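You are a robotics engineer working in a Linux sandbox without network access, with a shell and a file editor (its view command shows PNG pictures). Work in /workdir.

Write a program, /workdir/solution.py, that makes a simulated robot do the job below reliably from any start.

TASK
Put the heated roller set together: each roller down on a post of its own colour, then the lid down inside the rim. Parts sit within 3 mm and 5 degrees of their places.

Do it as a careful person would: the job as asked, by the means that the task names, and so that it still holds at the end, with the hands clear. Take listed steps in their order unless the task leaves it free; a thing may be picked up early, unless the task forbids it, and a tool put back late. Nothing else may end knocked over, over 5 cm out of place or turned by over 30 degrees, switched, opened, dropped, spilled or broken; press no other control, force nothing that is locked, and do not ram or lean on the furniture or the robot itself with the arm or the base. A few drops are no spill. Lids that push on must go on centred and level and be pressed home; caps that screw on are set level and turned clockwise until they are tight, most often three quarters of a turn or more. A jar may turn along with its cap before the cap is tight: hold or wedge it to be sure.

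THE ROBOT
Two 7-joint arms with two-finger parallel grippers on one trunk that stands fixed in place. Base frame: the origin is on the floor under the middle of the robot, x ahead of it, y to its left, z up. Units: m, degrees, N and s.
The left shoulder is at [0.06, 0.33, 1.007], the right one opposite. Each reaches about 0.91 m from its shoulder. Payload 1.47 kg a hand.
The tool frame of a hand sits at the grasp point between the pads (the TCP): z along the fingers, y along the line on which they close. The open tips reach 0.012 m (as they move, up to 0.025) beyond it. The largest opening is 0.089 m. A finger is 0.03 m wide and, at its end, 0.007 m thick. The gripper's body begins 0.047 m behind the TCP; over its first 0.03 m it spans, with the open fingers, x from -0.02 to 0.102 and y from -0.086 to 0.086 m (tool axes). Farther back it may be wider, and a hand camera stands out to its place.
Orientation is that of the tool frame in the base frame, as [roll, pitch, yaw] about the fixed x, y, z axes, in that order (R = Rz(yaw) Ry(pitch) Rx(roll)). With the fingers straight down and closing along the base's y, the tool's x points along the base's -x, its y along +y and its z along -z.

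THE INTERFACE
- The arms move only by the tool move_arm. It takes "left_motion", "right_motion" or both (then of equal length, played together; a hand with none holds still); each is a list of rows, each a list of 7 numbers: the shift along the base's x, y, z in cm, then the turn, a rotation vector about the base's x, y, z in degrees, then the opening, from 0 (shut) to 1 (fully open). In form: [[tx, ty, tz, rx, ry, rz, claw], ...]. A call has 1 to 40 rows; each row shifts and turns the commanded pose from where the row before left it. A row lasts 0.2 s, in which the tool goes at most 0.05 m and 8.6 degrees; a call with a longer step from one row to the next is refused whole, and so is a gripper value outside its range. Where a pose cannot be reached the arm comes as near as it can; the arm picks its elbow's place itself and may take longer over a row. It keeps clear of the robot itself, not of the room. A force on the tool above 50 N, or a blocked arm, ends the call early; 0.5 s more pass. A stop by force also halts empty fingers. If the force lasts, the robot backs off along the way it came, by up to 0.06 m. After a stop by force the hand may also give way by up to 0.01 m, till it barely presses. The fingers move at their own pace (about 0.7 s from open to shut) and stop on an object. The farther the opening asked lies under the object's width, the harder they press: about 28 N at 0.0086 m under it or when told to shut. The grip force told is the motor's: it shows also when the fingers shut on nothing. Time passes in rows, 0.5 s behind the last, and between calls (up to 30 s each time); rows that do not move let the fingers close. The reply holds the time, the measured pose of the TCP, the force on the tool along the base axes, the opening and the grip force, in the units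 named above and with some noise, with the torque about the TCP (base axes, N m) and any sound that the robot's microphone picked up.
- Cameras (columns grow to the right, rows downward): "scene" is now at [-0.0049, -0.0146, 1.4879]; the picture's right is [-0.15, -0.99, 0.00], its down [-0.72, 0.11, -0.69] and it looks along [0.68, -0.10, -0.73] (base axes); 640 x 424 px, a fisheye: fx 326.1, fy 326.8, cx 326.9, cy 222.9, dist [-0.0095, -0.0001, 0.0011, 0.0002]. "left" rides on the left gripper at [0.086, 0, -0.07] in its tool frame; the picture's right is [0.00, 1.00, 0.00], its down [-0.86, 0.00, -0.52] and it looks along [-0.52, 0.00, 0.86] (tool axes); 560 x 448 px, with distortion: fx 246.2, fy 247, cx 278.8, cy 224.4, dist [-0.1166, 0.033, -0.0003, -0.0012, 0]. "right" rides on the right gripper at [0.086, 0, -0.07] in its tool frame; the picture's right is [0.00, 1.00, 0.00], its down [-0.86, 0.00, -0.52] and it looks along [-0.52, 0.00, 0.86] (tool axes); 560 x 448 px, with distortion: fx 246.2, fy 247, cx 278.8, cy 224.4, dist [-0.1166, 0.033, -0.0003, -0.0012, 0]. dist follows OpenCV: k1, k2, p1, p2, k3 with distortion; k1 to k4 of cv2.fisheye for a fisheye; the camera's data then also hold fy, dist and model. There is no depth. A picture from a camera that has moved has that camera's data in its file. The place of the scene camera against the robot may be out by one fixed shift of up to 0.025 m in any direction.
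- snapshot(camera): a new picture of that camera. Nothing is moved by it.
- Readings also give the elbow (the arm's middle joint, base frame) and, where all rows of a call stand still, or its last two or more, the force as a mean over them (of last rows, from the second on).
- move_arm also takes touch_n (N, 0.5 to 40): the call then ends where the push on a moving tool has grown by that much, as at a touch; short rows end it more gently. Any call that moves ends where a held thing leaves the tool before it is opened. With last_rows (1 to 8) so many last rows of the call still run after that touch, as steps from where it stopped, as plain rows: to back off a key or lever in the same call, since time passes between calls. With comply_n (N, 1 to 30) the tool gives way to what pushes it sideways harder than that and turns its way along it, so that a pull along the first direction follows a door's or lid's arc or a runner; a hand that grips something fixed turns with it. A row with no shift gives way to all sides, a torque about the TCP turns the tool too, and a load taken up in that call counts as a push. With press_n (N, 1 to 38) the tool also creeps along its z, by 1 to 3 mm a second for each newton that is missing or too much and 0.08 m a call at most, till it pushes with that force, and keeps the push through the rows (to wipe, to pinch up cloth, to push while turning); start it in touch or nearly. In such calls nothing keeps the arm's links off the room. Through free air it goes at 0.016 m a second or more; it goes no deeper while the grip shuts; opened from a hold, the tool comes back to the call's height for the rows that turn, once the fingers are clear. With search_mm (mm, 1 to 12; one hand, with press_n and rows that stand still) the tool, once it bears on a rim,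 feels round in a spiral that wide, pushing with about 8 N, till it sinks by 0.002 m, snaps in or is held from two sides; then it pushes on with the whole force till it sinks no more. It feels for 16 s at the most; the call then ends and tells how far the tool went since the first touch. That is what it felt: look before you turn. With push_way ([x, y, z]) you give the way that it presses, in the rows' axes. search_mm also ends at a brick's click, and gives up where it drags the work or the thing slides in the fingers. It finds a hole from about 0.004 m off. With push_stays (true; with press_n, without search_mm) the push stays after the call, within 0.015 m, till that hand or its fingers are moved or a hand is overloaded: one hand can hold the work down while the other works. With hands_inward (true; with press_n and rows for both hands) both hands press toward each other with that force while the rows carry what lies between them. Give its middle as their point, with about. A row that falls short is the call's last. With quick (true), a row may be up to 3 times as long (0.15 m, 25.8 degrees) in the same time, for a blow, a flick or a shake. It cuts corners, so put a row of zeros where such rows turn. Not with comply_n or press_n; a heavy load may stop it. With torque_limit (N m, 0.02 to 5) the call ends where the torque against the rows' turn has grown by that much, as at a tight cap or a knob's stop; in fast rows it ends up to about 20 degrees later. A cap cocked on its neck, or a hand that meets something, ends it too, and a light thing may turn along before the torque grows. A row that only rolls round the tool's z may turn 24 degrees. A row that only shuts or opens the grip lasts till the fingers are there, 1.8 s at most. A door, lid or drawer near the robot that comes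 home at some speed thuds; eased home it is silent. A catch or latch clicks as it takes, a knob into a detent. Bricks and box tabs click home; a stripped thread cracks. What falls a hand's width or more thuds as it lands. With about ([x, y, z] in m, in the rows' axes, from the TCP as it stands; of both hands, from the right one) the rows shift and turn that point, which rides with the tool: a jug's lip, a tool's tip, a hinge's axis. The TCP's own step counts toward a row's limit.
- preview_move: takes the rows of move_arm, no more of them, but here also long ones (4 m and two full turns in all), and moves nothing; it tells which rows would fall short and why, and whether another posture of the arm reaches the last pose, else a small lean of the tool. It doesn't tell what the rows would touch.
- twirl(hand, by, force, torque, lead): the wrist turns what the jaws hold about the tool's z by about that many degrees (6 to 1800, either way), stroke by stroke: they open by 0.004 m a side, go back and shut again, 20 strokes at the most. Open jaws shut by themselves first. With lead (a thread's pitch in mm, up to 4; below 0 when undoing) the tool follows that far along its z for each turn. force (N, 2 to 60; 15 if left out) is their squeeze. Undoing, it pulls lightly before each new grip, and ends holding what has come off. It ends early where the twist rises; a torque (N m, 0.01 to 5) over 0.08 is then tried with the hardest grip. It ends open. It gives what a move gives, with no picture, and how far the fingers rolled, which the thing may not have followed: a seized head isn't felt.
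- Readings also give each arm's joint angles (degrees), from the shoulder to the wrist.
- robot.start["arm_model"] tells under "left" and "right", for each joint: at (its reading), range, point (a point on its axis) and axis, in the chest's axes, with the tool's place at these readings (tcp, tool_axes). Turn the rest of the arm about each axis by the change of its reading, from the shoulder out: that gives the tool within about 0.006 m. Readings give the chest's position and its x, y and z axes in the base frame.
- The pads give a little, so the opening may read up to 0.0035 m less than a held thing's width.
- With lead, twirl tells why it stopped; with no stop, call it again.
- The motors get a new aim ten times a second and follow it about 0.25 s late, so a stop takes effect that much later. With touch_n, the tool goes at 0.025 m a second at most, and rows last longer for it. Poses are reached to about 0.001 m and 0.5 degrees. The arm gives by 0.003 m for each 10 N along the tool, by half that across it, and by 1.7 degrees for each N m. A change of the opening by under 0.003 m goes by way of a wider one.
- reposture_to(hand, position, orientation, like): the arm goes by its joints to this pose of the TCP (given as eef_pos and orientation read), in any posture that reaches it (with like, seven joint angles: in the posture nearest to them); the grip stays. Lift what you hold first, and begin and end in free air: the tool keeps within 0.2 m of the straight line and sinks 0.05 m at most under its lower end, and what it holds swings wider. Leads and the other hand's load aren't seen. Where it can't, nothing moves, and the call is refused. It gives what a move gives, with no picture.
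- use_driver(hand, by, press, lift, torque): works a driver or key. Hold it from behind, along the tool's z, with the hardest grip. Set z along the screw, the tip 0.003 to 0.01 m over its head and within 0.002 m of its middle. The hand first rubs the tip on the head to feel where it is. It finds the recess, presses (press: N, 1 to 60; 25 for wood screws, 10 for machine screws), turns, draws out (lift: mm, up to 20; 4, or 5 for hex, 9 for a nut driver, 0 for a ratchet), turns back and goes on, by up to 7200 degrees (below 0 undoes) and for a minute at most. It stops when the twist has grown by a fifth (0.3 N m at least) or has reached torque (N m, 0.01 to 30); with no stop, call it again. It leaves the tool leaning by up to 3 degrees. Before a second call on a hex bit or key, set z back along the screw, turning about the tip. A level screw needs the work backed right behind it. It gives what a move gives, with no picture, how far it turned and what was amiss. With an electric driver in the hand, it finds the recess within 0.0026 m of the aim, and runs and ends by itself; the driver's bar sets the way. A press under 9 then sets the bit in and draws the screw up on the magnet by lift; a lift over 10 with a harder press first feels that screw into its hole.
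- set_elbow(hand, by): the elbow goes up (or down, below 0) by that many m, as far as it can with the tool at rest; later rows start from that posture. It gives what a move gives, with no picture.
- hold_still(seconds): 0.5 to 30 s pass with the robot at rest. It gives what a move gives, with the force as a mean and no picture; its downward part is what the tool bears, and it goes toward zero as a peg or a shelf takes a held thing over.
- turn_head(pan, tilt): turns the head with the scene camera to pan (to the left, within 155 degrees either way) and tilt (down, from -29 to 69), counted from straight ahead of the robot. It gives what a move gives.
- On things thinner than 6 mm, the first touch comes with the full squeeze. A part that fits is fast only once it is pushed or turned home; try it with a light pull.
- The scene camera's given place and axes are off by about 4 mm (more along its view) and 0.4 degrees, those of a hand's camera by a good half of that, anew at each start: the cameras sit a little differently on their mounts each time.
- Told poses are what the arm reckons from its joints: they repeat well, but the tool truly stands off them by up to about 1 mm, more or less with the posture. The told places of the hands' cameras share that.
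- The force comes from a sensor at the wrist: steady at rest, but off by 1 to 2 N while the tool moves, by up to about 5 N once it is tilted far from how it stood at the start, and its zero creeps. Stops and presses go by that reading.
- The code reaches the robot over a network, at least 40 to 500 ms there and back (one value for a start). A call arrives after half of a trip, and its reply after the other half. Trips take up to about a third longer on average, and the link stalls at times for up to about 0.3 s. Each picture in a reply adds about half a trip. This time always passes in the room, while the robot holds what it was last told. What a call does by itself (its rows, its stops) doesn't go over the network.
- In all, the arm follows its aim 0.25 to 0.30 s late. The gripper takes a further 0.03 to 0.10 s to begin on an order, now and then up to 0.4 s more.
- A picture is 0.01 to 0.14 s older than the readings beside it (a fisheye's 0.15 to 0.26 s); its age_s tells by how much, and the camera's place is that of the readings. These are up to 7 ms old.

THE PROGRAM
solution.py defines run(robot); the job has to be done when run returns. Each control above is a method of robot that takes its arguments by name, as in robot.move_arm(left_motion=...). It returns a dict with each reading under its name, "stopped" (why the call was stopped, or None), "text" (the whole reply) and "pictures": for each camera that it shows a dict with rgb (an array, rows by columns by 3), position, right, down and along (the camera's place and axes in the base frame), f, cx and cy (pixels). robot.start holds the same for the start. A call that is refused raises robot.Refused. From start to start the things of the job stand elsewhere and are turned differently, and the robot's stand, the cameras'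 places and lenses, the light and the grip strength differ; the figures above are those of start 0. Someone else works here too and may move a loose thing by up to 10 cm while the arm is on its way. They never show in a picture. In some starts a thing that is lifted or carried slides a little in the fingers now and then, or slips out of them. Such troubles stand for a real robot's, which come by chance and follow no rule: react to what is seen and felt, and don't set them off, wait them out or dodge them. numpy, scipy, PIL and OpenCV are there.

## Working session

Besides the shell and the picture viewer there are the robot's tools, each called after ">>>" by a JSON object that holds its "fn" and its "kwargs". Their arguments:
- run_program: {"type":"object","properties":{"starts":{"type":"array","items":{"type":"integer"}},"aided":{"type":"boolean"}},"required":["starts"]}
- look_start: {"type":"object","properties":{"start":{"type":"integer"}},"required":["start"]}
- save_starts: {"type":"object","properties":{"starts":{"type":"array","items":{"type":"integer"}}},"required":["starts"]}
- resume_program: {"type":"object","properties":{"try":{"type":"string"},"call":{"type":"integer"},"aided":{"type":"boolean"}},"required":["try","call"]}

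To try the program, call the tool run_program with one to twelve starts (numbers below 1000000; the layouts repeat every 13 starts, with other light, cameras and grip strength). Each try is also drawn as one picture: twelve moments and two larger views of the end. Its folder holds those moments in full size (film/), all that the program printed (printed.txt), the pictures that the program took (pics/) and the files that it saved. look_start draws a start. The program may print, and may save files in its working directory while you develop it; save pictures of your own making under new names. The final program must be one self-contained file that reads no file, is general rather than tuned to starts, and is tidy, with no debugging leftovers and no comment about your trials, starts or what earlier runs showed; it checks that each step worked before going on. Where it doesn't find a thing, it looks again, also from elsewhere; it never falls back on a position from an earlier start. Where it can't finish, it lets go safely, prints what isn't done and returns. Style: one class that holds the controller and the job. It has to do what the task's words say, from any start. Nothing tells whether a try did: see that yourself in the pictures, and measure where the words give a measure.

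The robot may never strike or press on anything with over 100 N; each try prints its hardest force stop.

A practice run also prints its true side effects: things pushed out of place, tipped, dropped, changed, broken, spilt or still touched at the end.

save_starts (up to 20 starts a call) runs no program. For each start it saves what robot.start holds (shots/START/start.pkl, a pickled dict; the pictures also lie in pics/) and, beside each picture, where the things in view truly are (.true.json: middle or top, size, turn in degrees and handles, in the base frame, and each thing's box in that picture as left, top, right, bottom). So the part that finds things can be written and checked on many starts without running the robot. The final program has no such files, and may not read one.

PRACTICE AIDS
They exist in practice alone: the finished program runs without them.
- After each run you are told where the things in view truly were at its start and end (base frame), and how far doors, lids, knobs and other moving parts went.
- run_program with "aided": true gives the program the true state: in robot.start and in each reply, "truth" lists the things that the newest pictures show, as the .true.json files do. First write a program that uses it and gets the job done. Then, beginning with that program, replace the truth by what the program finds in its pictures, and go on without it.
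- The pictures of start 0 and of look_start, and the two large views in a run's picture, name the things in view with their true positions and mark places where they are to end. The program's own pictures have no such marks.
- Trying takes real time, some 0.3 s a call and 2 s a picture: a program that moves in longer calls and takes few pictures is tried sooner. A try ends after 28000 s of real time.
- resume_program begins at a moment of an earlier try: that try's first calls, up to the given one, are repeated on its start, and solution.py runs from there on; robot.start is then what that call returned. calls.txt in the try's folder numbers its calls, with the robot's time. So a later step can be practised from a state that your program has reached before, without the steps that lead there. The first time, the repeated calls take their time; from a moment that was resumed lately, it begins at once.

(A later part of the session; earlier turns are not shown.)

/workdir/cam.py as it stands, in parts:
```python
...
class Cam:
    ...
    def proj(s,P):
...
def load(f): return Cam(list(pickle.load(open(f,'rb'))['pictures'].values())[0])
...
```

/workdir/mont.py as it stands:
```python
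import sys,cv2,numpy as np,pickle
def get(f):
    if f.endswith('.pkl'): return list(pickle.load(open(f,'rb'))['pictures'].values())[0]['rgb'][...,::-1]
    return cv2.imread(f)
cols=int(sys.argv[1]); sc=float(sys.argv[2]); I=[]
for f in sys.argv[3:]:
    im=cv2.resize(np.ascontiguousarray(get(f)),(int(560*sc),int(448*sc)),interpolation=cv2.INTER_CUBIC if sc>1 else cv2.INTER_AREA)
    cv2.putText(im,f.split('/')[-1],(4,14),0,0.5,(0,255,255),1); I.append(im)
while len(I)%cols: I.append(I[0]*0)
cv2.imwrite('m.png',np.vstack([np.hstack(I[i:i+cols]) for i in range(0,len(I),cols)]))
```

>>> {"fn": "run_program", "kwargs": {"starts": [1,2,3,4,5,6,7,8,9,10,11,12], "aided": true}}

```text
start 1: the program ran to its end; ended at 254 s after 145 calls; force stops 0; side effects: none; picture: runs/007_start1/film.png
truly, at the start (base frame, m): roller heater middle [0.706, -0.196, 0.785], turned -83.0 degrees; large roller middle [0.645, 0.059, 0.771], turned -129.0 degrees; large roller middle [0.566, -0.124, 0.771], turned -90.0 degrees; medium roller middle [0.547, 0.006, 0.771], turned -1.0 degrees; medium roller middle [0.771, 0.073, 0.771], turned -15.0 degrees; medium roller middle [0.643, -0.007, 0.771], turned 143.0 degrees; medium roller middle [0.62, 0.141, 0.771], turned -53.0 degrees; small roller middle [0.525, 0.083, 0.771], turned -151.0 degrees; small roller middle [0.538, -0.321, 0.771], turned -95.0 degrees; heater lid middle [0.652, -0.488, 0.789], turned 171.0 degrees
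truly, at the end (base frame, m): roller heater middle [0.706, -0.196, 0.785], turned -83.0 degrees; large roller middle [0.726, -0.109, 0.813], turned -153.0 degrees; large roller middle [0.671, -0.116, 0.813], turned -86.0 degrees; medium roller middle [0.684, -0.227, 0.813], turned -26.0 degrees; medium roller middle [0.677, -0.171, 0.813], turned -56.0 degrees; medium roller middle [0.739, -0.221, 0.813], turned 119.0 degrees; medium roller middle [0.733, -0.165, 0.813], turned -87.0 degrees; small roller middle [0.746, -0.276, 0.813], turned 172.0 degrees; small roller middle [0.69, -0.283, 0.813], turned -92.0 degrees; heater lid middle [0.708, -0.193, 0.835], turned -83.0 degrees

start 2: the program ran to its end; ended at 408 s after 338 calls; force stops 0; side effects: none; picture: runs/007_start2/film.png
truly, at the start (base frame, m): roller heater middle [0.654, -0.25, 0.785], turned 70.0 degrees; large roller middle [0.819, -0.103, 0.771], turned -93.0 degrees; large roller middle [0.738, 0.216, 0.771], turned 33.0 degrees; medium roller middle [0.7, -0.01, 0.771], turned -75.0 degrees; medium roller middle [0.636, -0.052, 0.771], turned 137.0 degrees; medium roller middle [0.675, 0.205, 0.771], turned -91.0 degrees; medium roller middle [0.722, 0.053, 0.771], turned 27.0 degrees; small roller middle [0.839, -0.189, 0.771], turned -143.0 degrees; small roller middle [0.736, 0.119, 0.771], turned -18.0 degrees; heater lid middle [0.732, -0.551, 0.789], turned 11.0 degrees
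truly, at the end (base frame, m): roller heater middle [0.654, -0.25, 0.785], turned 70.0 degrees; large roller middle [0.649, -0.338, 0.813], turned -124.0 degrees; large roller middle [0.738, 0.216, 0.771], turned 33.0 degrees; medium roller middle [0.634, -0.213, 0.813], turned -98.0 degrees; medium roller middle [0.687, -0.232, 0.813], turned 101.0 degrees; medium roller middle [0.616, -0.266, 0.813], turned -146.0 degrees; medium roller middle [0.669, -0.285, 0.813], turned 46.0 degrees; small roller middle [0.839, -0.189, 0.771], turned -143.0 degrees; small roller middle [0.736, 0.119, 0.771], turned -18.0 degrees; heater lid middle [0.656, -0.251, 0.835], turned 70.0 degrees

start 3: the program ran to its end; ended at 511 s after 401 calls; force stops 0; side effects: none; picture: runs/007_start3/film.png
truly, at the start (base frame, m): roller heater middle [0.715, -0.361, 0.785], turned 163.0 degrees; large roller middle [0.563, 0.072, 0.771], turned 155.0 degrees; large roller middle [0.791, -0.042, 0.771], turned 74.0 degrees; medium roller middle [0.527, -0.309, 0.771], turned 150.0 degrees; medium roller middle [0.675, -0.213, 0.771], turned 10.0 degrees; medium roller middle [0.635, -0.02, 0.771], turned -3.0 degrees; medium roller middle [0.538, -0.073, 0.771], turned 175.0 degrees; small roller middle [0.675, 0.068, 0.771], turned 90.0 degrees; small roller middle [0.558, -0.178, 0.771], turned -101.0 degrees; heater lid middle [0.663, -0.628, 0.789], turned 41.0 degrees
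truly, at the end (base frame, m): roller heater middle [0.715, -0.361, 0.785], turned 163.0 degrees; large roller middle [0.563, 0.072, 0.771], turned 155.0 degrees; large roller middle [0.791, -0.042, 0.771], turned 74.0 degrees; medium roller middle [0.527, -0.309, 0.771], turned 150.0 degrees; medium roller middle [0.675, -0.213, 0.771], turned 10.0 degrees; medium roller middle [0.635, -0.02, 0.771], turned -3.0 degrees; medium roller middle [0.538, -0.073, 0.771], turned 175.0 degrees; small roller middle [0.675, 0.068, 0.771], turned 90.0 degrees; small roller middle [0.558, -0.178, 0.771], turned -101.0 degrees; heater lid middle [0.663, -0.628, 0.789], turned 41.0 degrees

start 4: the program ran to its end; ended at 305 s after 219 calls; force stops 0; side effects: none; picture: runs/007_start4/film.png
truly, at the start (base frame, m): roller heater middle [0.682, -0.2, 0.785], turned -90.0 degrees; large roller middle [0.553, -0.3, 0.771], turned -43.0 degrees; large roller middle [0.7, 0.148, 0.771], turned 138.0 degrees; medium roller middle [0.632, 0.105, 0.771], turned 114.0 degrees; medium roller middle [0.573, -0.115, 0.771], turned 100.0 degrees; medium roller middle [0.818, -0.037, 0.771], turned -32.0 degrees; medium roller middle [0.692, 0.013, 0.771], turned -42.0 degrees; small roller middle [0.816, -0.115, 0.771], turned -137.0 degrees; small roller middle [0.578, 0.032, 0.771], turned -29.0 degrees; heater lid middle [0.614, -0.484, 0.789], turned 84.0 degrees
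truly, at the end (base frame, m): roller heater middle [0.682, -0.2, 0.785], turned -90.0 degrees; large roller middle [0.657, -0.117, 0.813], turned -27.0 degrees; large roller middle [0.713, -0.117, 0.813], turned 122.0 degrees; medium roller middle [0.656, -0.229, 0.813], turned 85.0 degrees; medium roller middle [0.573, -0.115, 0.771], turned 100.0 degrees; medium roller middle [0.818, -0.037, 0.771], turned -32.0 degrees; medium roller middle [0.713, -0.228, 0.813], turned -62.0 degrees; small roller middle [0.656, -0.284, 0.813], turned -155.0 degrees; small roller middle [0.712, -0.285, 0.813], turned -59.0 degrees; heater lid middle [0.684, -0.201, 0.831], turned -90.0 degrees

start 5: the program ran to its end; ended at 283 s after 156 calls; force stops 0; side effects: none; picture: runs/007_start5/film.png
truly, at the start (base frame, m): roller heater middle [0.678, -0.205, 0.785], turned -4.0 degrees; large roller middle [0.785, -0.037, 0.771], turned -132.0 degrees; large roller middle [0.575, 0.066, 0.771], turned 143.0 degrees; medium roller middle [0.544, 0.138, 0.771], turned 170.0 degrees; medium roller middle [0.689, 0.193, 0.771], turned -111.0 degrees; medium roller middle [0.719, -0.051, 0.771], turned 23.0 degrees; medium roller middle [0.582, 0.003, 0.771], turned 20.0 degrees; small roller middle [0.723, 0.131, 0.771], turned -81.0 degrees; small roller middle [0.571, -0.051, 0.771], turned 74.0 degrees; heater lid middle [0.651, -0.45, 0.789], turned -135.0 degrees
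truly, at the end (base frame, m): roller heater middle [0.678, -0.205, 0.785], turned -4.0 degrees; large roller middle [0.597, -0.169, 0.813], turned -137.0 degrees; large roller middle [0.592, -0.225, 0.813], turned 109.0 degrees; medium roller middle [0.648, -0.229, 0.813], turned 138.0 degrees; medium roller middle [0.708, -0.177, 0.813], turned -98.0 degrees; medium roller middle [0.704, -0.233, 0.813], turned 11.0 degrees; medium roller middle [0.673, -0.03, 0.756], turned 105.0 degrees; small roller middle [0.765, -0.181, 0.813], turned -104.0 degrees; small roller middle [0.76, -0.237, 0.813], turned 53.0 degrees; heater lid middle [0.679, -0.203, 0.831], turned 176.0 degrees

start 6: the program ran to its end; ended at 255 s after 145 calls; force stops 0; side effects: none; picture: runs/007_start6/film.png
truly, at the start (base frame, m): roller heater middle [0.69, -0.189, 0.785], turned -14.0 degrees; large roller middle [0.765, -0.035, 0.771], turned 83.0 degrees; large roller middle [0.624, 0.042, 0.771], turned 144.0 degrees; medium roller middle [0.696, -0.037, 0.771], turned -62.0 degrees; medium roller middle [0.538, 0.052, 0.771], turned 127.0 degrees; medium roller middle [0.728, 0.155, 0.771], turned 17.0 degrees; medium roller middle [0.785, 0.03, 0.771], turned 83.0 degrees; small roller middle [0.517, 0.212, 0.771], turned 129.0 degrees; small roller middle [0.545, 0.136, 0.771], turned 115.0 degrees; heater lid middle [0.676, -0.468, 0.789], turned -72.0 degrees
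truly, at the end (base frame, m): roller heater middle [0.69, -0.189, 0.785], turned -14.0 degrees; large roller middle [0.603, -0.194, 0.813], turned 127.0 degrees; large roller middle [0.616, -0.139, 0.813], turned 128.0 degrees; medium roller middle [0.725, -0.167, 0.813], turned -73.0 degrees; medium roller middle [0.657, -0.207, 0.813], turned 93.0 degrees; medium roller middle [0.671, -0.153, 0.813], turned 18.0 degrees; medium roller middle [0.711, -0.22, 0.813], turned 38.0 degrees; small roller middle [0.766, -0.235, 0.813], turned 89.0 degrees; small roller middle [0.779, -0.18, 0.813], turned 69.0 degrees; heater lid middle [0.691, -0.188, 0.831], turned -14.0 degrees

start 7: the program ran to its end; ended at 222 s after 143 calls; force stops 0; side effects: none; picture: runs/007_start7/film.png
truly, at the start (base frame, m): roller heater middle [0.728, -0.312, 0.785], turned 1.0 degrees; large roller middle [0.534, -0.243, 0.771], turned 29.0 degrees; large roller middle [0.661, -0.054, 0.771], turned -132.0 degrees; medium roller middle [0.741, -0.13, 0.771], turned 21.0 degrees; medium roller middle [0.532, 0.004, 0.771], turned -152.0 degrees; medium roller middle [0.64, 0.013, 0.771], turned -77.0 degrees; medium roller middle [0.566, -0.135, 0.771], turned -114.0 degrees; small roller middle [0.728, -0.192, 0.771], turned 88.0 degrees; small roller middle [0.704, 0.114, 0.771], turned -66.0 degrees; heater lid middle [0.701, -0.547, 0.789], turned 156.0 degrees
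truly, at the end (base frame, m): roller heater middle [0.728, -0.312, 0.785], turned 1.0 degrees; large roller middle [0.645, -0.34, 0.813], turned -6.0 degrees; large roller middle [0.643, -0.284, 0.813], turned -123.0 degrees; medium roller middle [0.7, -0.283, 0.813], turned -13.0 degrees; medium roller middle [0.7, -0.339, 0.813], turned 171.0 degrees; medium roller middle [0.756, -0.338, 0.813], turned -108.0 degrees; medium roller middle [0.755, -0.282, 0.813], turned -131.0 degrees; small roller middle [0.811, -0.28, 0.813], turned 45.0 degrees; heater lid middle [0.728, -0.312, 0.835], turned -180.0 degrees

start 8: the program ran to its end; ended at 255 s after 147 calls; force stops 0; side effects: none; picture: runs/007_start8/film.png
truly, at the start (base frame, m): roller heater middle [0.619, -0.067, 0.785], turned 7.0 degrees; large roller middle [0.751, 0.16, 0.771], turned 140.0 degrees; large roller middle [0.735, 0.316, 0.771], turned -63.0 degrees; medium roller middle [0.617, 0.203, 0.771], turned 166.0 degrees; medium roller middle [0.603, -0.215, 0.771], turned -176.0 degrees; medium roller middle [0.832, -0.005, 0.771], turned -121.0 degrees; medium roller middle [0.62, 0.127, 0.771], turned -170.0 degrees; small roller middle [0.542, 0.255, 0.771], turned 30.0 degrees; small roller middle [0.851, -0.137, 0.771], turned 9.0 degrees; heater lid middle [0.708, -0.393, 0.789], turned -66.0 degrees
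truly, at the end (base frame, m): roller heater middle [0.619, -0.067, 0.785], turned 7.0 degrees; large roller middle [0.539, -0.103, 0.813], turned 127.0 degrees; large roller middle [0.532, -0.047, 0.813], turned -139.0 degrees; medium roller middle [0.595, -0.096, 0.813], turned 147.0 degrees; medium roller middle [0.65, -0.089, 0.813], turned -167.0 degrees; medium roller middle [0.588, -0.04, 0.813], turned -137.0 degrees; medium roller middle [0.644, -0.032, 0.813], turned 128.0 degrees; small roller middle [0.706, -0.082, 0.813], turned 6.0 degrees; small roller middle [0.699, -0.026, 0.813], turned 12.0 degrees; heater lid middle [0.62, -0.064, 0.831], turned 7.0 degrees

start 9: the program ran to its end; ended at 271 s after 147 calls; force stops 0; side effects: none; picture: runs/007_start9/film.png
truly, at the start (base frame, m): roller heater middle [0.67, -0.192, 0.785], turned 177.0 degrees; large roller middle [0.668, -0.048, 0.771], turned 104.0 degrees; large roller middle [0.652, 0.043, 0.771], turned -114.0 degrees; medium roller middle [0.688, 0.229, 0.771], turned 48.0 degrees; medium roller middle [0.74, 0.151, 0.771], turned 164.0 degrees; medium roller middle [0.752, 0.079, 0.771], turned -7.0 degrees; medium roller middle [0.594, 0.147, 0.771], turned 160.0 degrees; small roller middle [0.565, -0.019, 0.771], turned -51.0 degrees; small roller middle [0.807, -0.058, 0.771], turned 169.0 degrees; heater lid middle [0.64, -0.392, 0.789], turned -157.0 degrees
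truly, at the end (base frame, m): roller heater middle [0.67, -0.192, 0.785], turned 177.0 degrees; large roller middle [0.755, -0.172, 0.813], turned 99.0 degrees; large roller middle [0.752, -0.227, 0.813], turned -77.0 degrees; medium roller middle [0.643, -0.165, 0.813], turned 25.0 degrees; medium roller middle [0.699, -0.168, 0.813], turned 165.0 degrees; medium roller middle [0.64, -0.221, 0.813], turned -43.0 degrees; medium roller middle [0.696, -0.224, 0.813], turned 132.0 degrees; small roller middle [0.587, -0.162, 0.813], turned -65.0 degrees; small roller middle [0.584, -0.217, 0.813], turned 161.0 degrees; heater lid middle [0.67, -0.195, 0.831], turned 177.0 degrees

start 10: the program ran to its end; ended at 250 s after 158 calls; force stops 0; side effects: none; picture: runs/007_start10/film.png
truly, at the start (base frame, m): roller heater middle [0.712, -0.32, 0.785], turned 176.0 degrees; large roller middle [0.714, 0.082, 0.771], turned -164.0 degrees; large roller middle [0.619, -0.129, 0.771], turned -70.0 degrees; medium roller middle [0.826, -0.11, 0.771], turned 81.0 degrees; medium roller middle [0.723, -0.084, 0.771], turned -40.0 degrees; medium roller middle [0.543, -0.099, 0.771], turned -85.0 degrees; medium roller middle [0.897, 0.124, 0.771], turned 27.0 degrees; small roller middle [0.62, -0.024, 0.771], turned 146.0 degrees; small roller middle [0.533, 0.045, 0.771], turned -86.0 degrees; heater lid middle [0.636, -0.58, 0.789], turned 105.0 degrees
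truly, at the end (base frame, m): roller heater middle [0.712, -0.32, 0.785], turned 176.0 degrees; large roller middle [0.798, -0.3, 0.813], turned -176.0 degrees; large roller middle [0.795, -0.356, 0.813], turned -151.0 degrees; medium roller middle [0.738, -0.352, 0.813], turned 64.0 degrees; medium roller middle [0.742, -0.296, 0.813], turned -58.0 degrees; medium roller middle [0.686, -0.292, 0.813], turned -106.0 degrees; medium roller middle [0.682, -0.348, 0.813], turned -23.0 degrees; small roller middle [0.63, -0.289, 0.813], turned 119.0 degrees; small roller middle [0.627, -0.344, 0.813], turned -130.0 degrees; heater lid middle [0.712, -0.318, 0.835], turned 176.0 degrees

start 11: the program ran to its end; ended at 315 s after 222 calls; force stops 0; side effects: none; picture: runs/007_start11/film.png
truly, at the start (base frame, m): roller heater middle [0.732, -0.15, 0.785], turned -90.0 degrees; large roller middle [0.696, 0.077, 0.771], turned -178.0 degrees; large roller middle [0.694, 0.015, 0.771], turned -34.0 degrees; medium roller middle [0.886, -0.086, 0.771], turned -152.0 degrees; medium roller middle [0.624, -0.109, 0.771], turned 32.0 degrees; medium roller middle [0.837, 0.026, 0.771], turned -72.0 degrees; medium roller middle [0.634, 0.105, 0.771], turned 30.0 degrees; small roller middle [0.605, 0.019, 0.771], turned 148.0 degrees; small roller middle [0.599, -0.191, 0.771], turned -82.0 degrees; heater lid middle [0.706, -0.435, 0.789], turned -101.0 degrees
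truly, at the end (base frame, m): roller heater middle [0.732, -0.15, 0.785], turned -90.0 degrees; large roller middle [0.707, -0.067, 0.813], turned -169.0 degrees; large roller middle [0.762, -0.066, 0.813], turned -68.0 degrees; medium roller middle [0.886, -0.086, 0.771], turned -152.0 degrees; medium roller middle [0.763, -0.178, 0.813], turned 45.0 degrees; medium roller middle [0.837, 0.026, 0.771], turned -72.0 degrees; medium roller middle [0.706, -0.178, 0.813], turned -1.0 degrees; small roller middle [0.706, -0.234, 0.813], turned 116.0 degrees; small roller middle [0.762, -0.234, 0.813], turned -97.0 degrees; heater lid middle [0.734, -0.15, 0.831], turned -90.0 degrees

start 12: the program ran to its end; ended at 533 s after 311 calls; force stops 0; side effects: none; picture: runs/007_start12/film.png
truly, at the start (base frame, m): roller heater middle [0.735, -0.143, 0.785], turned 91.0 degrees; large roller middle [0.863, -0.035, 0.771], turned 87.0 degrees; large roller middle [0.715, 0.063, 0.771], turned -155.0 degrees; medium roller middle [0.849, 0.158, 0.771], turned -44.0 degrees; medium roller middle [0.615, -0.161, 0.771], turned -172.0 degrees; medium roller middle [0.658, 0.014, 0.771], turned -87.0 degrees; medium roller middle [0.573, 0.134, 0.771], turned 160.0 degrees; small roller middle [0.761, 0.24, 0.771], turned -51.0 degrees; small roller middle [0.616, 0.073, 0.771], turned -12.0 degrees; heater lid middle [0.693, -0.426, 0.789], turned -110.0 degrees
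truly, at the end (base frame, m): roller heater middle [0.735, -0.143, 0.785], turned 91.0 degrees; large roller middle [0.706, -0.227, 0.813], turned 85.0 degrees; large roller middle [0.762, -0.227, 0.813], turned 144.0 degrees; medium roller middle [0.849, 0.158, 0.771], turned -44.0 degrees; medium roller middle [0.604, -0.198, 0.756], turned 129.0 degrees; medium roller middle [0.761, -0.115, 0.813], turned -146.0 degrees; medium roller middle [0.705, -0.171, 0.813], turned 132.0 degrees; small roller middle [0.761, 0.24, 0.771], turned -51.0 degrees; small roller middle [0.616, 0.073, 0.771], turned -12.0 degrees; heater lid middle [0.68, -0.452, 0.789], turned -111.0 degrees
```

```bash
cd /workdir; for s in 1 2 3 4 5 6 7 8 9 10 11 12; do f=runs/007_start$s/printed.txt; echo "== $s bad $(grep -c '  BAD' $f) ; $(grep -c DROPPED $f) drops; lost $(grep -c LOST $f)"; grep -E "^[0-9].* [lr] " $f | grep "  BAD" | grep -v "force on the t" | head -2 | cut -c1-200; grep inhand $f | sed 's/ *inhand //; s/array//g; s/[][(), ]\+/ /g' | awk '{ if (NF>=4 && ($3<-0.0305 || $3>-0.024 || $4>1 || $1>0.0035|| $1<-0.0035)) printf "[%d: %s] ", NR, $0}' | cut -c1-400; echo; done; grep -B4 DROPPED runs/007_start{5,7,12}/printed.txt | grep -v "_force\|chest\|head" | cut -c1-200 | head -24
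```

```text
== 1 bad 10 ; 0 drops; lost 0
175.3 r [ 0.731 -0.166  0.836] 6 25 e[-0.7 -0.3  4.2] [-0.1 -0.2  0.4] w0.0308 g22.6 F[4.2, 0.5, 3.6] J[ 24  37 -12  97   7  22   4] el1.21   BAD
178.8 r [ 0.73  -0.166  0.915] 6 25 e[-2.7  0.4 -4.5] [0.  0.7 0. ] w0.0367 g0.1 F[0.1, -0.4, 0.3] J[ 26  30 -13  95   5  32   5] el1.23   BAD

== 2 bad 106 ; 23 drops; lost 0
4.5 l [0.48 0.42 1.04] 0 10 e[-17.1 136.4  -1. ] [   4.6    4.4 -101. ] w0.0889 g0.1 F[0.4, 0.4, 0.1] J[  11   96 -143   97   89  147  175] el1.02   BAD
11.2 l [0.6  0.22 1.04] 0 25 e[-136.6  337.4   -0.6] [ 17.8  15.1 -99.9] w0.0889 g0.0 F[0.0, 0.3, -0.4] J[  11   96 -142   97   89  147  175] el1.02   BAD

== 3 bad 165 ; 36 drops; lost 0
3.2 l [0.48 0.42 1.04] 0 10 e[-32.5  47.2  15.3] [   4.9    4.2 -100.6] w0.0887 g0.0 F[0.1, 0.2, 0.2] J[-160  -98   31  104   82  153  175] el1.01   BAD
6.4 r [ 0.48 -0.42  1.04] 0 10 e[-17.1 -20.3 -13.8] [ -5.6   4.2 106.5] w0.0887 g0.1 F[-0.4, -0.1, 0.3] J[-154 -103   33  108   85  152  175] el0.98   BAD

== 4 bad 53 ; 10 drops; lost 0
3.9 l [0.48 0.42 1.04] 0 10 e[ -9.2 132.5  11.2] [   5.1    4.  -103.5] w0.0889 g0.0 F[0.4, -0.1, -0.1] J[  14   91 -139   94   86  143  175] el1.04   BAD
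10.6 l [0.6  0.22 1.04] 0 25 e[-129.5  331.5   11. ] [  18.5   14.7 -101.9] w0.0889 g0.0 F[-0.1, -0.1, -0.4] J[  10   95 -144   94   91  149  175] el1.03   BAD

== 5 bad 9 ; 2 drops; lost 0
184.2 l [ 0.652 -0.146  0.965] -10 30 e[3.7 4.8 2.4] [-0.1 -0.3  0.3] w0.0888 g0.0 F[0.1, -0.1, -0.1] J[ 50  42 -13  67 -10  46  38] el1.19   BAD

== 6 bad 11 ; 0 drops; lost 0
102.3 r [ 0.723 -0.166  0.836] 14 25 e[1.1 0.4 4.5] [-0.  -0.2  0.3] w0.0307 g28.4 F[-0.3, -0.7, 5.2] J[ 26  36 -13  99  17  21 -12] el1.21   BAD
112.9 r [0.538 0.052 0.858] 39 25 e[-1.6 -0.7 -4. ] [-0.  -0.  -0.1] w0.0548 g0.1 F[-0.5, -0.2, -0.4] J[ 44  22  -6 118   6  15  -4] el1.26   BAD

== 7 bad 9 ; 0 drops; lost 0

== 8 bad 10 ; 0 drops; lost 0
222.9 r [ 0.698 -0.027  0.836] 18 35 e[0.1 0.7 4. ] [ 0.   0.2 -0.1] w0.0248 g24.3 F[-0.2, 2.5, 4.9] J[ 44  40 -18 100  23   8  -6] el1.20   BAD
226.4 r [ 0.698 -0.027  0.915] 18 35 e[ 0.2 -3.4 -4.4] [-0.3 -0.   0. ] w0.0308 g0.0 F[0.4, -0.2, -0.1] J[ 48  33 -24 100  19  16  -3] el1.23   BAD

== 9 bad 11 ; 0 drops; lost 0
137.0 l [ 0.643 -0.163  0.836] -33 25 e[-0.7 -0.6  6.4] [-0.3 -0.2 -0.1] w0.0307 g27.7 F[0.5, -2.2, 3.2] J[ 34  51   9  71 -18  34  18] el1.15   BAD
141.2 l [ 0.643 -0.164  0.915] -33 25 e[-0.4  1.8 -3.7] [-0.1  0.4 -0.1] w0.0369 g0.0 F[-0.7, 0.5, 0.0] J[ 34  46  11  68 -16  42  16] el1.17   BAD

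== 10 bad 10 ; 0 drops; lost 0

== 11 bad 53 ; 10 drops; lost 0
3.3 l [0.48 0.42 1.04] 0 10 e[-50.   77.1  13.9] [  4.3   4.4 -94.7] w0.0887 g0.1 F[0.6, -0.1, -0.1] J[-165  -99   30  105   81  154  175] el1.01   BAD
10.2 l [0.6  0.22 1.04] 0 25 e[-170.4  276.3   14.5] [ 16.8  15.5 -93.6] w0.0887 g0.2 F[0.3, 0.1, 0.0] J[-165  -99   30  105   81  154  175] el1.01   BAD
[5:  -0.001 0.001 -0.04 1 ] [6:  -0.001 0.002 -0.04 1 ] 

== 12 bad 98 ; 23 drops; lost 1
4.6 l [0.48 0.42 1.04] 0 10 e[-15.  137.6  13.1] [   5.     4.4 -101.6] w0.0887 g0.1 F[0.0, 0.2, 0.4] J[  12   92 -141   95   87  145  175] el1.04   BAD
12.2 l [0.6  0.22 1.04] 0 25 e[-135.1  337.8   13.3] [  18.2   15.  -100.5] w0.0887 g0.1 F[0.3, 0.1, 0.1] J[  12   92 -141   94   87  145  175] el1.04   BAD
[3:  -0.003 -0. -0.034 3 ] [4:  -0.002 0.001 -0.036 5 ] 

runs/007_start5/printed.txt-heard: thud
runs/007_start5/printed.txt-stopped in row 7 (right hand): the held thing left the tool; the commanded pose is now the measured one
runs/007_start5/printed.txt-   CHANGED medium roller [0.583, 0.002, 0.888] [0.674, -0.032, 0.756] 90 105.0
runs/007_start5/printed.txt-   inhand []
runs/007_start5/printed.txt:DROPPED
--
runs/007_start5/printed.txt-heard: thud
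runs/007_start5/printed.txt-stopped in row 11 (left hand): the held thing left the tool; the commanded pose is now the measured one
runs/007_start5/printed.txt-   CHANGED medium roller [0.673, -0.03, 0.756] [0.68, 0.015, 0.771] 0 -128.0
runs/007_start5/printed.txt-   inhand []
runs/007_start5/printed.txt:DROPPED
--
runs/007_start12/printed.txt-72.4 r [ 0.863 -0.035  0.915] 13 45 e[-1.5  0.3 -3.2] [ 0.2 -0.5 -0. ] w0.0363 g28.0 F[0.2, 0.0, -0.9] J[ 30  62 -17  53  12  21   6] el1.10   
runs/007_start12/printed.txt-   inhand [(array([-0.003, -0.   , -0.034]), 3)]
runs/007_start12/printed.txt-76.0 r [ 0.707 -0.228  0.915] 2 45 e[-1.3  0.5 -4.3] [ 0.1 -0.6  0.2] w0.0363 g27.4 F[0.2, 0.1, -0.9] J[ 32  24 -20 121  16  -8  -2] el1.26   BAD
runs/007_start12/printed.txt-   inhand [(array([-0.002,  0.001, -0.036]), 5)]
runs/007_start12/printed.txt:DROPPED
--
runs/007_start12/printed.txt-stopped in row 5 (right hand): the held thing left the tool; the commanded pose is now the measured one
runs/007_start12/printed.txt-   CHANGED medium roller [0.615, -0.161, 0.771] [0.604, -0.198, 0.756] 90 129.0
runs/007_start12/printed.txt-   inhand []
runs/007_start12/printed.txt-   inhand []
runs/007_start12/printed.txt:DROPPED
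--
```

```bash
cd /workdir; python3 -c "
import pickle
for s in range(20):
    d=pickle.load(open(f'shots/{s}/start.pkl','rb'))
    for h in ('left','right'):
        if abs(d[h+'_joint angles'][5]-80)>25 or s<1: print(s,h,d[h+'_eef_pos'],d[h+'_orientation'],d[h+'_joint angles'],d[h+'_elbow'])
"; f() { grep -E "^[0-9].* [lr] |inhand|DROPPED|PLAN|LYING|LID|lid " $1 | sed 's/np.float64//g; s/array//g; s/  */ /g' | cut -c1-150; }; f runs/007_start5/printed.txt | grep -B7 -A3 -m1 DROPPED; echo;  f runs/007_start12/printed.txt | grep -B8 -m1 DROPPED; echo; f runs/007_start12/printed.txt | grep -B4 LYING; echo; f runs/007_start12/printed.txt | tail -12; for s in 1 7 10; do f runs/007_start$s/printed.txt | tail -6 | head -3; done
```

```text
0 left [0.4479, 0.1161, 1.0548] [180.0, 0.0, 180.0] [27.3, -7.1, 1.5, 110.3, 0.2, 76.8, -151.3] [0.0728, 0.3219, 1.3042]
0 right [0.4068, -0.2203, 1.0482] [180.0, 0.1, -180.0] [78.1, -36.0, -45.7, 124.4, -25.1, 83.2, -138.4] [0.0671, -0.4771, 1.2659]
150.4 r [0.582 0.003 0.858] 40 20 e[-1.2 -1.7 -0.4] [-0.1 0. 0.1] w0.0549 g0.0 F[0.3, -0.3, 0.1] J[ 74 34 -47 108 47 35 -40] el1.23 
152.4 r [0.582 0.003 0.798] 40 20 e[-0.7 -1.3 -0.4] [-0.1 0. 0.1] w0.0549 g0.0 F[0.8, -0.3, 0.0] J[ 70 40 -40 108 56 30 -46] el1.21 
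154.4 r [0.582 0.003 0.798] 40 20 e[-0.6 -1.4 -0.1] [-0.1 -0.1 0.1] w0.0303 g27.4 F[0.2, -0.2, 0.2] J[ 70 40 -40 108 56 30 -46] el1.21 
156.1 r [0.582 0.003 0.915] 40 20 e[-0.5 -1.8 -0.1] [-0.1 0. 0.1] w0.0303 g27.8 F[0.1, -0.3, -0.3] J[ 79 29 -53 106 41 41 -35] el1.25 
 inhand [(([ 0.001, 0.001, -0.027]), 0)]
158.9 r [ 0.708 -0.178 0.915] 58 20 e[-1.6 -0.3 -0.8] [-0.1 -0. 0. ] w0.0 g18.9 F[0.0, -0.5, 0.1] J[ 40 39 -42 85 48 60 -75] el1.21 stopped in row 7 (
 inhand []
DROPPED
163.4 r [ 0.706 -0.178 0.965] 58 20 e[0.2 0. 0.9] [ 0.3 -0.3 0.4] w0.0888 g0.1 F[0.6, -0.4, -0.1] J[ 39 36 -43 81 45 65 -72] el1.22 
LYING {'name': 'medium roller', 'centre': [0.673, -0.03, 0.756], 'size': [0.031, 0.031, 0.063], 'yaw': 105.0, 'tilt': 90, 'foot_top_z': [0.734, 0.777]
PLAN medium [0.689 0.193 0.74 ] 1.3588165740995657 ('left', 30, (-12.287462129364807), 3, ([ 0.65212602, -0.17361868, 0.782 ]), (-10.382034164991886))

PLAN large [ 0.863 -0.035 0.74 ] 3.50164824300689 ('right', 45, (12.671936430850863), 1, ([ 0.7069705 , -0.22750205, 0.782 ]), (1.502409294987066))
65.3 r [ 0.863 -0.035 0.858] 13 45 e[ 1.1 -0.9 -0.6] [ 0.6 -0.3 -0.1] w0.0623 g0.0 F[-0.4, 0.1, -0.2] J[ 29 68 -16 51 13 17 6] el1.07 
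68.1 r [ 0.863 -0.035 0.798] 13 45 e[ 2.2 -1.4 3.7] [ 0.4 0.1 -0.1] w0.0623 g0.2 F[4.6, 1.5, 3.0] J[ 28 76 -16 46 13 15 7] el1.03 BAD
70.4 r [ 0.865 -0.036 0.802] 13 45 e[-0.4 0.1 0.3] [-0.3 -0.2 0.1] w0.0363 g27.6 F[6.2, 1.5, 4.8] J[ 28 76 -16 46 13 15 7] el1.03 
72.4 r [ 0.863 -0.035 0.915] 13 45 e[-1.5 0.3 -3.2] [ 0.2 -0.5 -0. ] w0.0363 g28.0 F[0.2, 0.0, -0.9] J[ 30 62 -17 53 12 21 6] el1.10 
 inhand [(([-0.003, -0. , -0.034]), 3)]
76.0 r [ 0.707 -0.228 0.915] 2 45 e[-1.3 0.5 -4.3] [ 0.1 -0.6 0.2] w0.0363 g27.4 F[0.2, 0.1, -0.9] J[ 32 24 -20 121 16 -8 -2] el1.26 BAD
 inhand [(([-0.002, 0.001, -0.036]), 5)]
DROPPED

 inhand []
 inhand []
DROPPED
104.2 r [ 0.615 -0.161 0.965] 14 25 e[-0.2 -0.6 -0.3] [-0.1 -0.2 0. ] w0.0887 g0.1 F[-0.2, -0.2, -0.6] J[ 45 7 -28 120 3 29 2] el1.29 
LYING {'name': 'medium roller', 'centre': [0.604, -0.198, 0.756], 'size': [0.031, 0.031, 0.063], 'yaw': 129.0, 'tilt': 90, 'foot_top_z': [0.734, 0.777

504.0 r [ 0.693 -0.426 0.9 ] 70 25 e[ 0.5 -0.7 -0.7] [ 0.3 -0.2 -0. ] w0.0505 g0.0 F[0.1, -0.2, -0.2] J[ 3 39 -28 80 46 71 -108] el1.21 
506.6 r [ 0.693 -0.426 0.85 ] 70 25 e[ 0.7 -0.7 -0.5] [ 0.3 -0.2 -0. ] w0.0505 g0.1 F[0.1, -0.1, -0.4] J[ 2 42 -26 82 48 66 -111] el1.19 
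508.8 r [ 0.693 -0.426 0.85 ] 70 25 e[ 0.7 -0.8 -0.5] [ 0.2 -0.3 -0.1] w0.018 g27.8 F[0.0, 0.1, -0.8] J[ 2 42 -26 82 48 66 -111] el1.19 
512.3 r [ 0.693 -0.426 0.965] 70 25 e[ 0.7 -0.6 -0.8] [ 0.3 -0.2 -0. ] w0.0 g20.9 F[0.0, 0.3, -0.8] J[ 2 36 -30 74 43 79 -103] el1.22 stopped in row 8
 CHANGED heater lid [0.694, -0.426, 0.789] [0.68, -0.452, 0.789] 0 -111.0
516.3 r [ 0.734 -0.143 0.965] 91 25 e[-0.1 0.6 -0.5] [-0. 0.1 -0.4] w0.0 g20.8 F[-0.3, -0.4, -0.5] J[ 16 50 -19 49 40 83 -92] el1.16 
 lid {'name': 'heater lid', 'centre': [0.68, -0.452, 0.789], 'size': [0.23, 0.118, 0.098], 'yaw': -111.0, 'tilt': 0, 'foot_top_z': [0.74, 0.838]} [ 0.
520.7 r [ 0.734 -0.143 0.904] 91 25 e[-0. 0.1 0.4] [-0. 0. 0.1] w0.0 g21.3 F[-0.1, -0.2, -0.4] J[ 17 50 -18 58 40 75 -96] el1.16 
523.9 r [ 0.734 -0.143 0.886] 91 25 e[0.5 0.7 0.5] [-0. 0.1 0.1] w0.0 g20.5 F[-0.3, 0.1, -0.6] J[ 18 52 -20 59 42 74 -98] el1.15 
526.2 r [ 0.734 -0.143 0.886] 91 25 e[0.4 0.8 0.4] [-0. 0. 0.1] w0.04 g0.1 F[-0.3, 0.3, -0.8] J[ 18 52 -19 59 42 74 -98] el1.15 
528.0 r [ 0.734 -0.143 0.965] 91 25 e[0.2 0.2 0.6] [-0. 0. 0.1] w0.04 g0.1 F[0.0, -0.3, -0.6] J[ 16 50 -19 48 40 84 -92] el1.16 
532.8 r [ 0.48 -0.42 1. ] 0 10 e[-0.5 0.2 -0.1] [ 0. -0.1 0.1] w0.04 g0.2 F[0.2, -0.2, -0.7] J[ 24 -20 -34 131 -11 56 -3] el1.30 
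 lid {'name': 'heater lid', 'centre': [0.706, -0.193, 0.904], 'size': [0.23, 0.118, 0.098], 'yaw': -83.0, 'tilt': 0, 'foot_top_z': [0.855, 0.953]} [ 0
244.8 r [ 0.707 -0.196 0.903] 97 15 e[-0.8 0.5 -0.1] [0.1 0. 0.2] w0.018 g22.1 F[-0.4, -0.3, -1.7] J[ 5 42 3 69 14 70 -95] el1.19 
246.8 r [ 0.707 -0.196 0.885] 97 15 e[-0.3 0.1 11.5] [ 0.8 -0.4 0.3] w0.018 g22.6 F[1.8, 0.5, -1.3] J[ 5 42 3 70 15 69 -96] el1.19 stopped in row 6 (r
 lid {'name': 'heater lid', 'centre': [0.727, -0.312, 0.903], 'size': [0.23, 0.118, 0.098], 'yaw': -179.0, 'tilt': 0, 'foot_top_z': [0.854, 0.953]} [ 
215.0 r [ 0.728 -0.311 0.903] 1 15 e[ 0.3 -1.2 -0.3] [-0.1 0.2 -0.4] w0.0178 g19.8 F[-0.7, 0.2, -1.9] J[ 2 32 -1 89 0 45 1] el1.23 
216.7 r [ 0.728 -0.311 0.885] 1 15 e[ 1. -1. 13.2] [-0.4 0.1 -0.4] w0.0178 g19.8 F[-0.3, -0.1, -0.3] J[ 3 32 -1 89 0 44 1] el1.23 stopped in row 5 (ri
 lid {'name': 'heater lid', 'centre': [0.714, -0.318, 0.904], 'size': [0.23, 0.118, 0.098], 'yaw': 176.0, 'tilt': 0, 'foot_top_z': [0.855, 0.953]} [ 0
242.6 r [ 0.712 -0.321 0.903] -4 15 e[-0.3 2.6 -0.3] [0.4 0.5 0.5] w0.0179 g27.8 F[0.3, -0.1, -1.7] J[ 4 28 -4 94 2 43 4] el1.24 
244.3 r [ 0.712 -0.321 0.885] -4 15 e[-0.5 2.7 13.3] [0.5 0.5 0.4] w0.0179 g27.6 F[-0.5, -0.5, 0.1] J[ 4 29 -4 94 2 43 4] el1.24 stopped in row 5 (rig
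```

```bash
cd /workdir; ls runs/006_start0/*.pkl | sed 's/.*\///' | tr '\n' ' '; r=runs/006_start0; python3 mont.py 4 0.85 $r/s001* $r/s006* $r/s019* $r/s020* $r/*_full.pkl $r/*_lid.pkl $r/*lidheld.pkl $r/*lidlow.pkl $r/*lidon.pkl runs/007_start10/*lidon.pkl $(ls runs/007_start5/*dropped.pkl)
```

```text
s001_survey.pkl s002_survey.pkl s003_survey.pkl s004_survey.pkl s005_survey.pkl s006_survey.pkl s007_survey.pkl s008_survey.pkl s009_hover.pkl s010_held.pkl s011_over.pkl s012_after.pkl s013_hover.pkl s014_held.pkl s015_over.pkl s016_after.pkl s017_hover.pkl s018_held.pkl s019_over.pkl s020_after.pkl s021_hover.pkl s022_held.pkl s023_over.pkl s024_after.pkl s025_hover.pkl s026_held.pkl s027_over.pkl s028_after.pkl s029_hover.pkl s030_held.pkl s031_over.pkl s032_dropped.pkl s033_hover.pkl s034_held.pkl s035_over.pkl s036_after.pkl s037_hover.pkl s038_held.pkl s039_over.pkl s040_after.pkl s041_hover.pkl s042_held.pkl s043_over.pkl s044_after.pkl s045_hover.pkl s046_held.pkl s047_over.pkl s048_after.pkl s049_full.pkl s050_lid.pkl s051_lid2.pkl s052_lidgrip.pkl s053_lidheld.pkl s054_lidover.pkl s055_lidlow.pkl s056_lidon.pkl 
```

View /workdir/m.png

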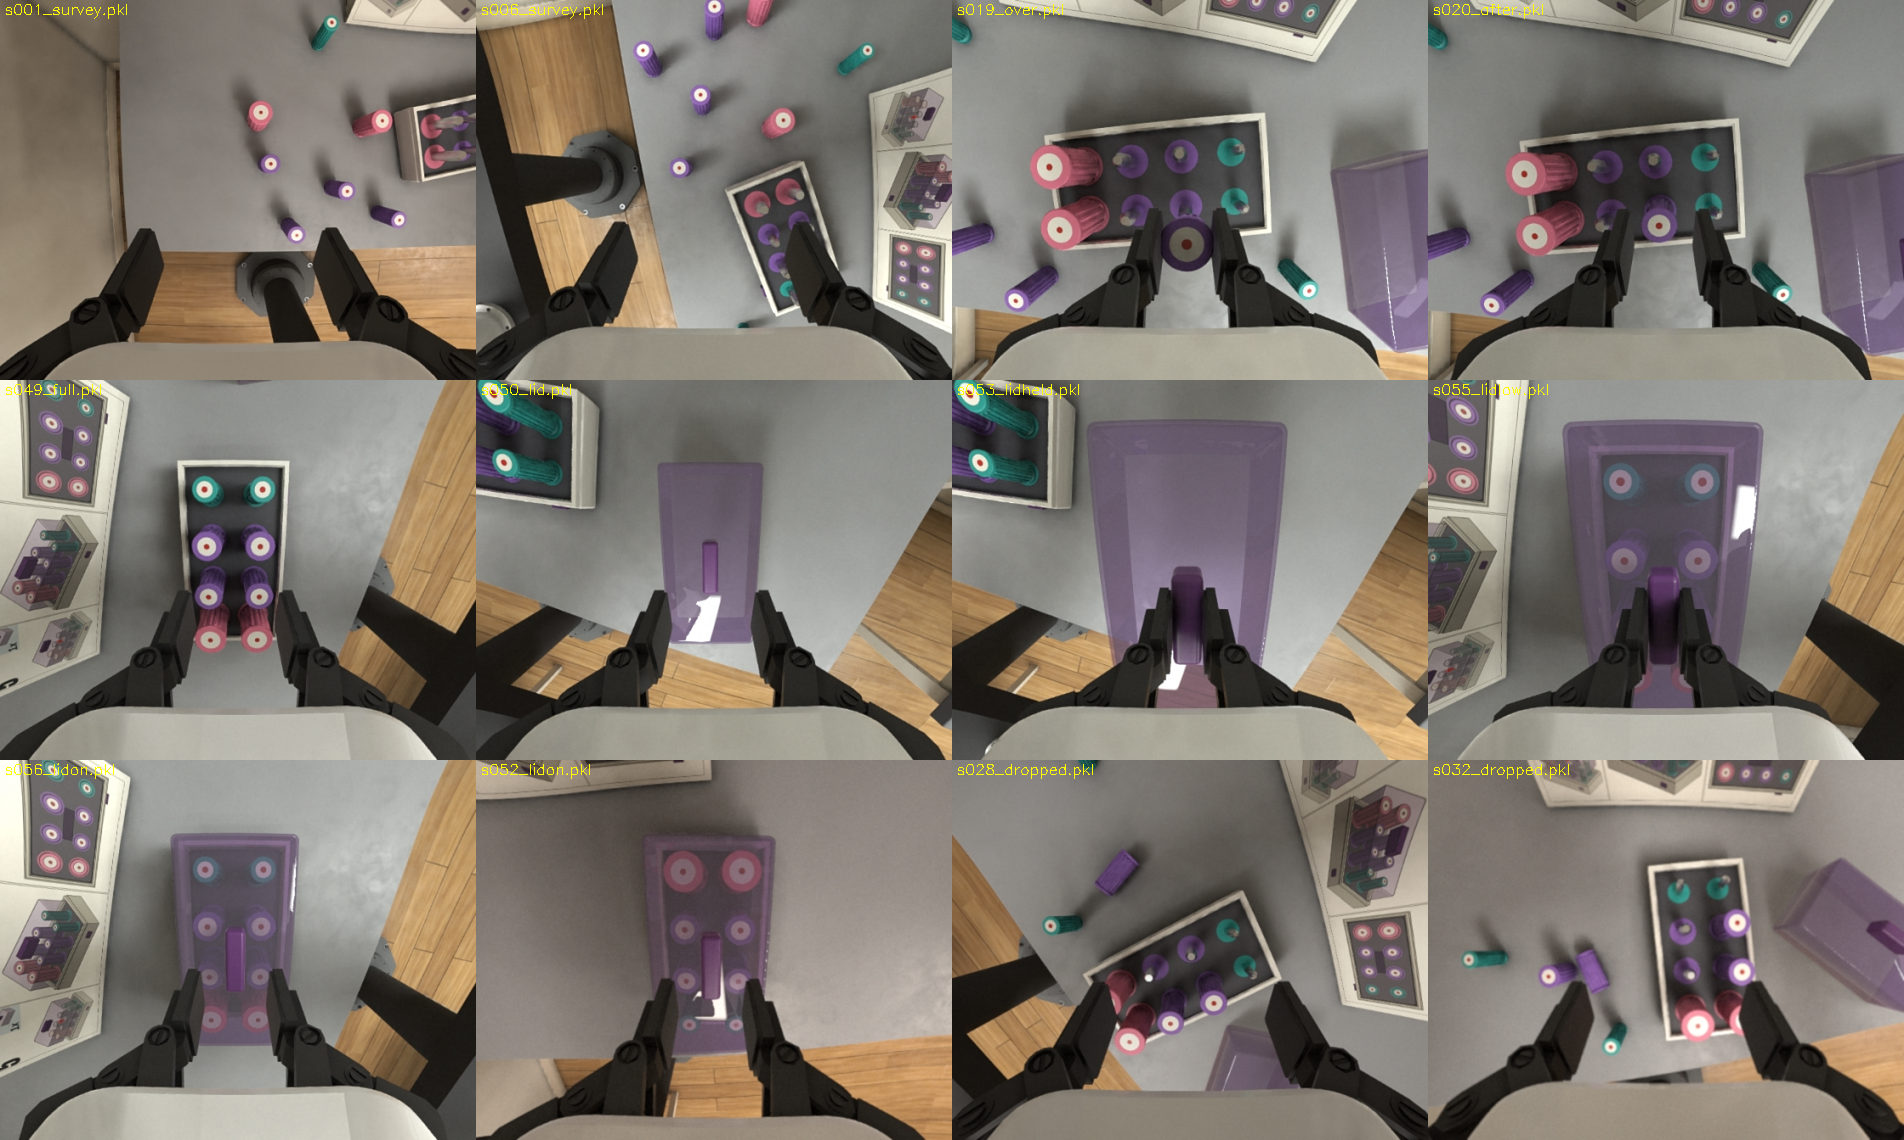

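```bash
cd /workdir; cat > t2.py <<'E'
from cam import *
import glob,collections
S=collections.defaultdict(list)
D={'large':.019,'medium':.0155,'small':.0125}
def lc(rgb):
    f=cv2.GaussianBlur(rgb.astype(np.float32),(0,0),0.7)+4
    return np.dstack([np.log(f[...,0]/f[...,1]),np.log(f[...,2]/f[...,1]),np.log(f.mean(2))])
for f in sorted(glob.glob('runs/00[67]_start*/s*.pkl')):
    d=pickle.load(open(f,'rb'))
    if d['tag'] not in('survey','held','lid','hover'): continue
    c=Cam(d['pictures'][d['hand']]); L=lc(c.rgb)
    X=L[:300:4,::4].reshape(-1,3); X=X[X[:,2]>np.log(60)]
    Hh,xe,ye=np.histogram2d(X[:,0],X[:,1],bins=40,range=[[-.4,.4],[-.4,.4]]); Hh=cv2.GaussianBlur(Hh,(0,0),1); i,j=np.unravel_index(Hh.argmax(),Hh.shape)
    m=np.hypot(X[:,0]-xe[i]-.01,X[:,1]-ye[j]-.01)<0.05; g=np.median(X[m],0); S['grey'].append(g); L=L-g
    def add(k,P):
        u,v=np.round(c.proj(np.array(P))).astype(int)
        if 3<u<556 and 3<v<(255 if 'held' not in k else 400): S[k].append(L[v,u])
    for t in d['truth']:
        k=t['name'].split()[0]; p=np.array(t['centre'])
        if k in D and t['tilt']<2:
            held=p[2]>0.85
            if (held and d['tag']!='held') or (not held and p[2]>0.78): continue
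            w=c.c-p; w[2]=0; w/=np.linalg.norm(w); top=p+[0,0,0.0315]; pre='held ' if held else ''
            add(pre+k+' ring',top+w*D[k]*0.82); add(pre+'white',top+w*D[k]*0.43)
            if d['tag']=='hover': add(pre+'dot',top)
            if np.linalg.norm((c.c-p)[:2])>0.12 or held: add(pre+k+' side',p+w*D[k]*.95-[0,0,0.01])
        if t['name']=='heater lid' and p[2]<0.8:
            a=np.radians(t['yaw']); e=np.array([np.cos(a),np.sin(a),0])
            add('handle',p+[0,0,0.048]); add('lid',p+[0,0,0.029]+e*0.08); add('lid',p+[0,0,0.029]-e*0.08)
np.set_printoptions(precision=2,suppress=True)
for k,v in sorted(S.items()):
    v=np.array(v); print(f'{k:18s}{len(v):5d}',*[np.percentile(v[:,i],[3,15,50,85,97]) for i in range(3)])
E
python3 t2.py
```

```text
dot                 158 [0.02 0.03 0.17 0.94 1.14] [-0.2  -0.13 -0.06 -0.03 -0.01] [-0.5  -0.26  0.34  0.46  0.6 ]
grey                498 [-0.03 -0.    0.01  0.08  0.12] [-0.19 -0.09 -0.04  0.    0.04] [4.64 4.72 4.85 4.94 5.1 ]
handle               30 [0.32 0.35 0.45 0.48 0.49] [0.39 0.45 0.55 0.6  0.62] [-0.58 -0.48 -0.31 -0.19 -0.16]
held large ring      22 [0.54 0.61 0.63 0.66 0.67] [0.09 0.12 0.13 0.15 0.16] [-0.62 -0.57 -0.46 -0.25 -0.06]
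held large side      22 [0.46 0.52 0.57 0.6  0.65] [0.07 0.1  0.11 0.14 0.14] [-0.49 -0.34 -0.28 -0.19 -0.13]
held medium ring     44 [0.08 0.29 0.34 0.37 0.39] [-0.    0.46  0.5   0.53  0.56] [-0.96 -0.85 -0.73 -0.48 -0.31]
held medium side     44 [0.18 0.25 0.28 0.3  0.36] [0.3  0.41 0.44 0.47 0.53] [-0.77 -0.61 -0.52 -0.43 -0.3 ]
held small ring      21 [-1.03 -0.94 -0.85 -0.57  0.04] [-0.14 -0.12 -0.09 -0.08 -0.05] [-1.21 -1.15 -0.91 -0.6  -0.52]
held small side      21 [-0.84 -0.76 -0.67 -0.57 -0.26] [-0.1  -0.08 -0.07 -0.05 -0.03] [-1.05 -0.9  -0.71 -0.6  -0.52]
held white           87 [-0.9   0.01  0.05  0.33  0.65] [-0.15 -0.11 -0.09  0.    0.49] [-1.22 -0.86 -0.47 -0.29  0.03]
large ring          140 [0.24 0.49 0.56 0.61 0.65] [0.04 0.13 0.17 0.18 0.19] [-0.23 -0.05  0.2   0.28  0.41]
large side           96 [0.57 0.59 0.62 0.64 0.66] [0.15 0.17 0.19 0.21 0.21] [-0.76 -0.71 -0.29 -0.13  0.01]
lid                  51 [0.1  0.11 0.11 0.13 0.15] [0.15 0.15 0.17 0.2  0.26] [-0.43 -0.39 -0.3  -0.18 -0.07]
medium ring         505 [0.03 0.04 0.29 0.33 0.36] [-0.05 -0.04  0.49  0.56  0.6 ] [-0.49 -0.23  0.07  0.52  0.55]
medium side         321 [0.28 0.31 0.33 0.35 0.37] [0.49 0.54 0.59 0.61 0.63] [-0.97 -0.8  -0.49 -0.29 -0.23]
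small ring          156 [-1.07 -0.98 -0.84 -0.32 -0.1 ] [-0.08 -0.06 -0.05 -0.04 -0.02] [-0.72 -0.39 -0.12  0.15  0.46]
small side          131 [-1.1  -1.05 -0.98 -0.88 -0.75] [-0.07 -0.05 -0.04 -0.03 -0.01] [-1.16 -0.96 -0.74 -0.54 -0.41]
white               730 [-0.42  0.    0.04  0.31  0.81] [-0.16 -0.07 -0.03  0.05  0.47] [-0.43 -0.05  0.44  0.59  0.63]/workdir/t2.py:16: RuntimeWarning: invalid value encountered in cast
  u,v=np.round(c.proj(np.array(P))).astype(int)
```

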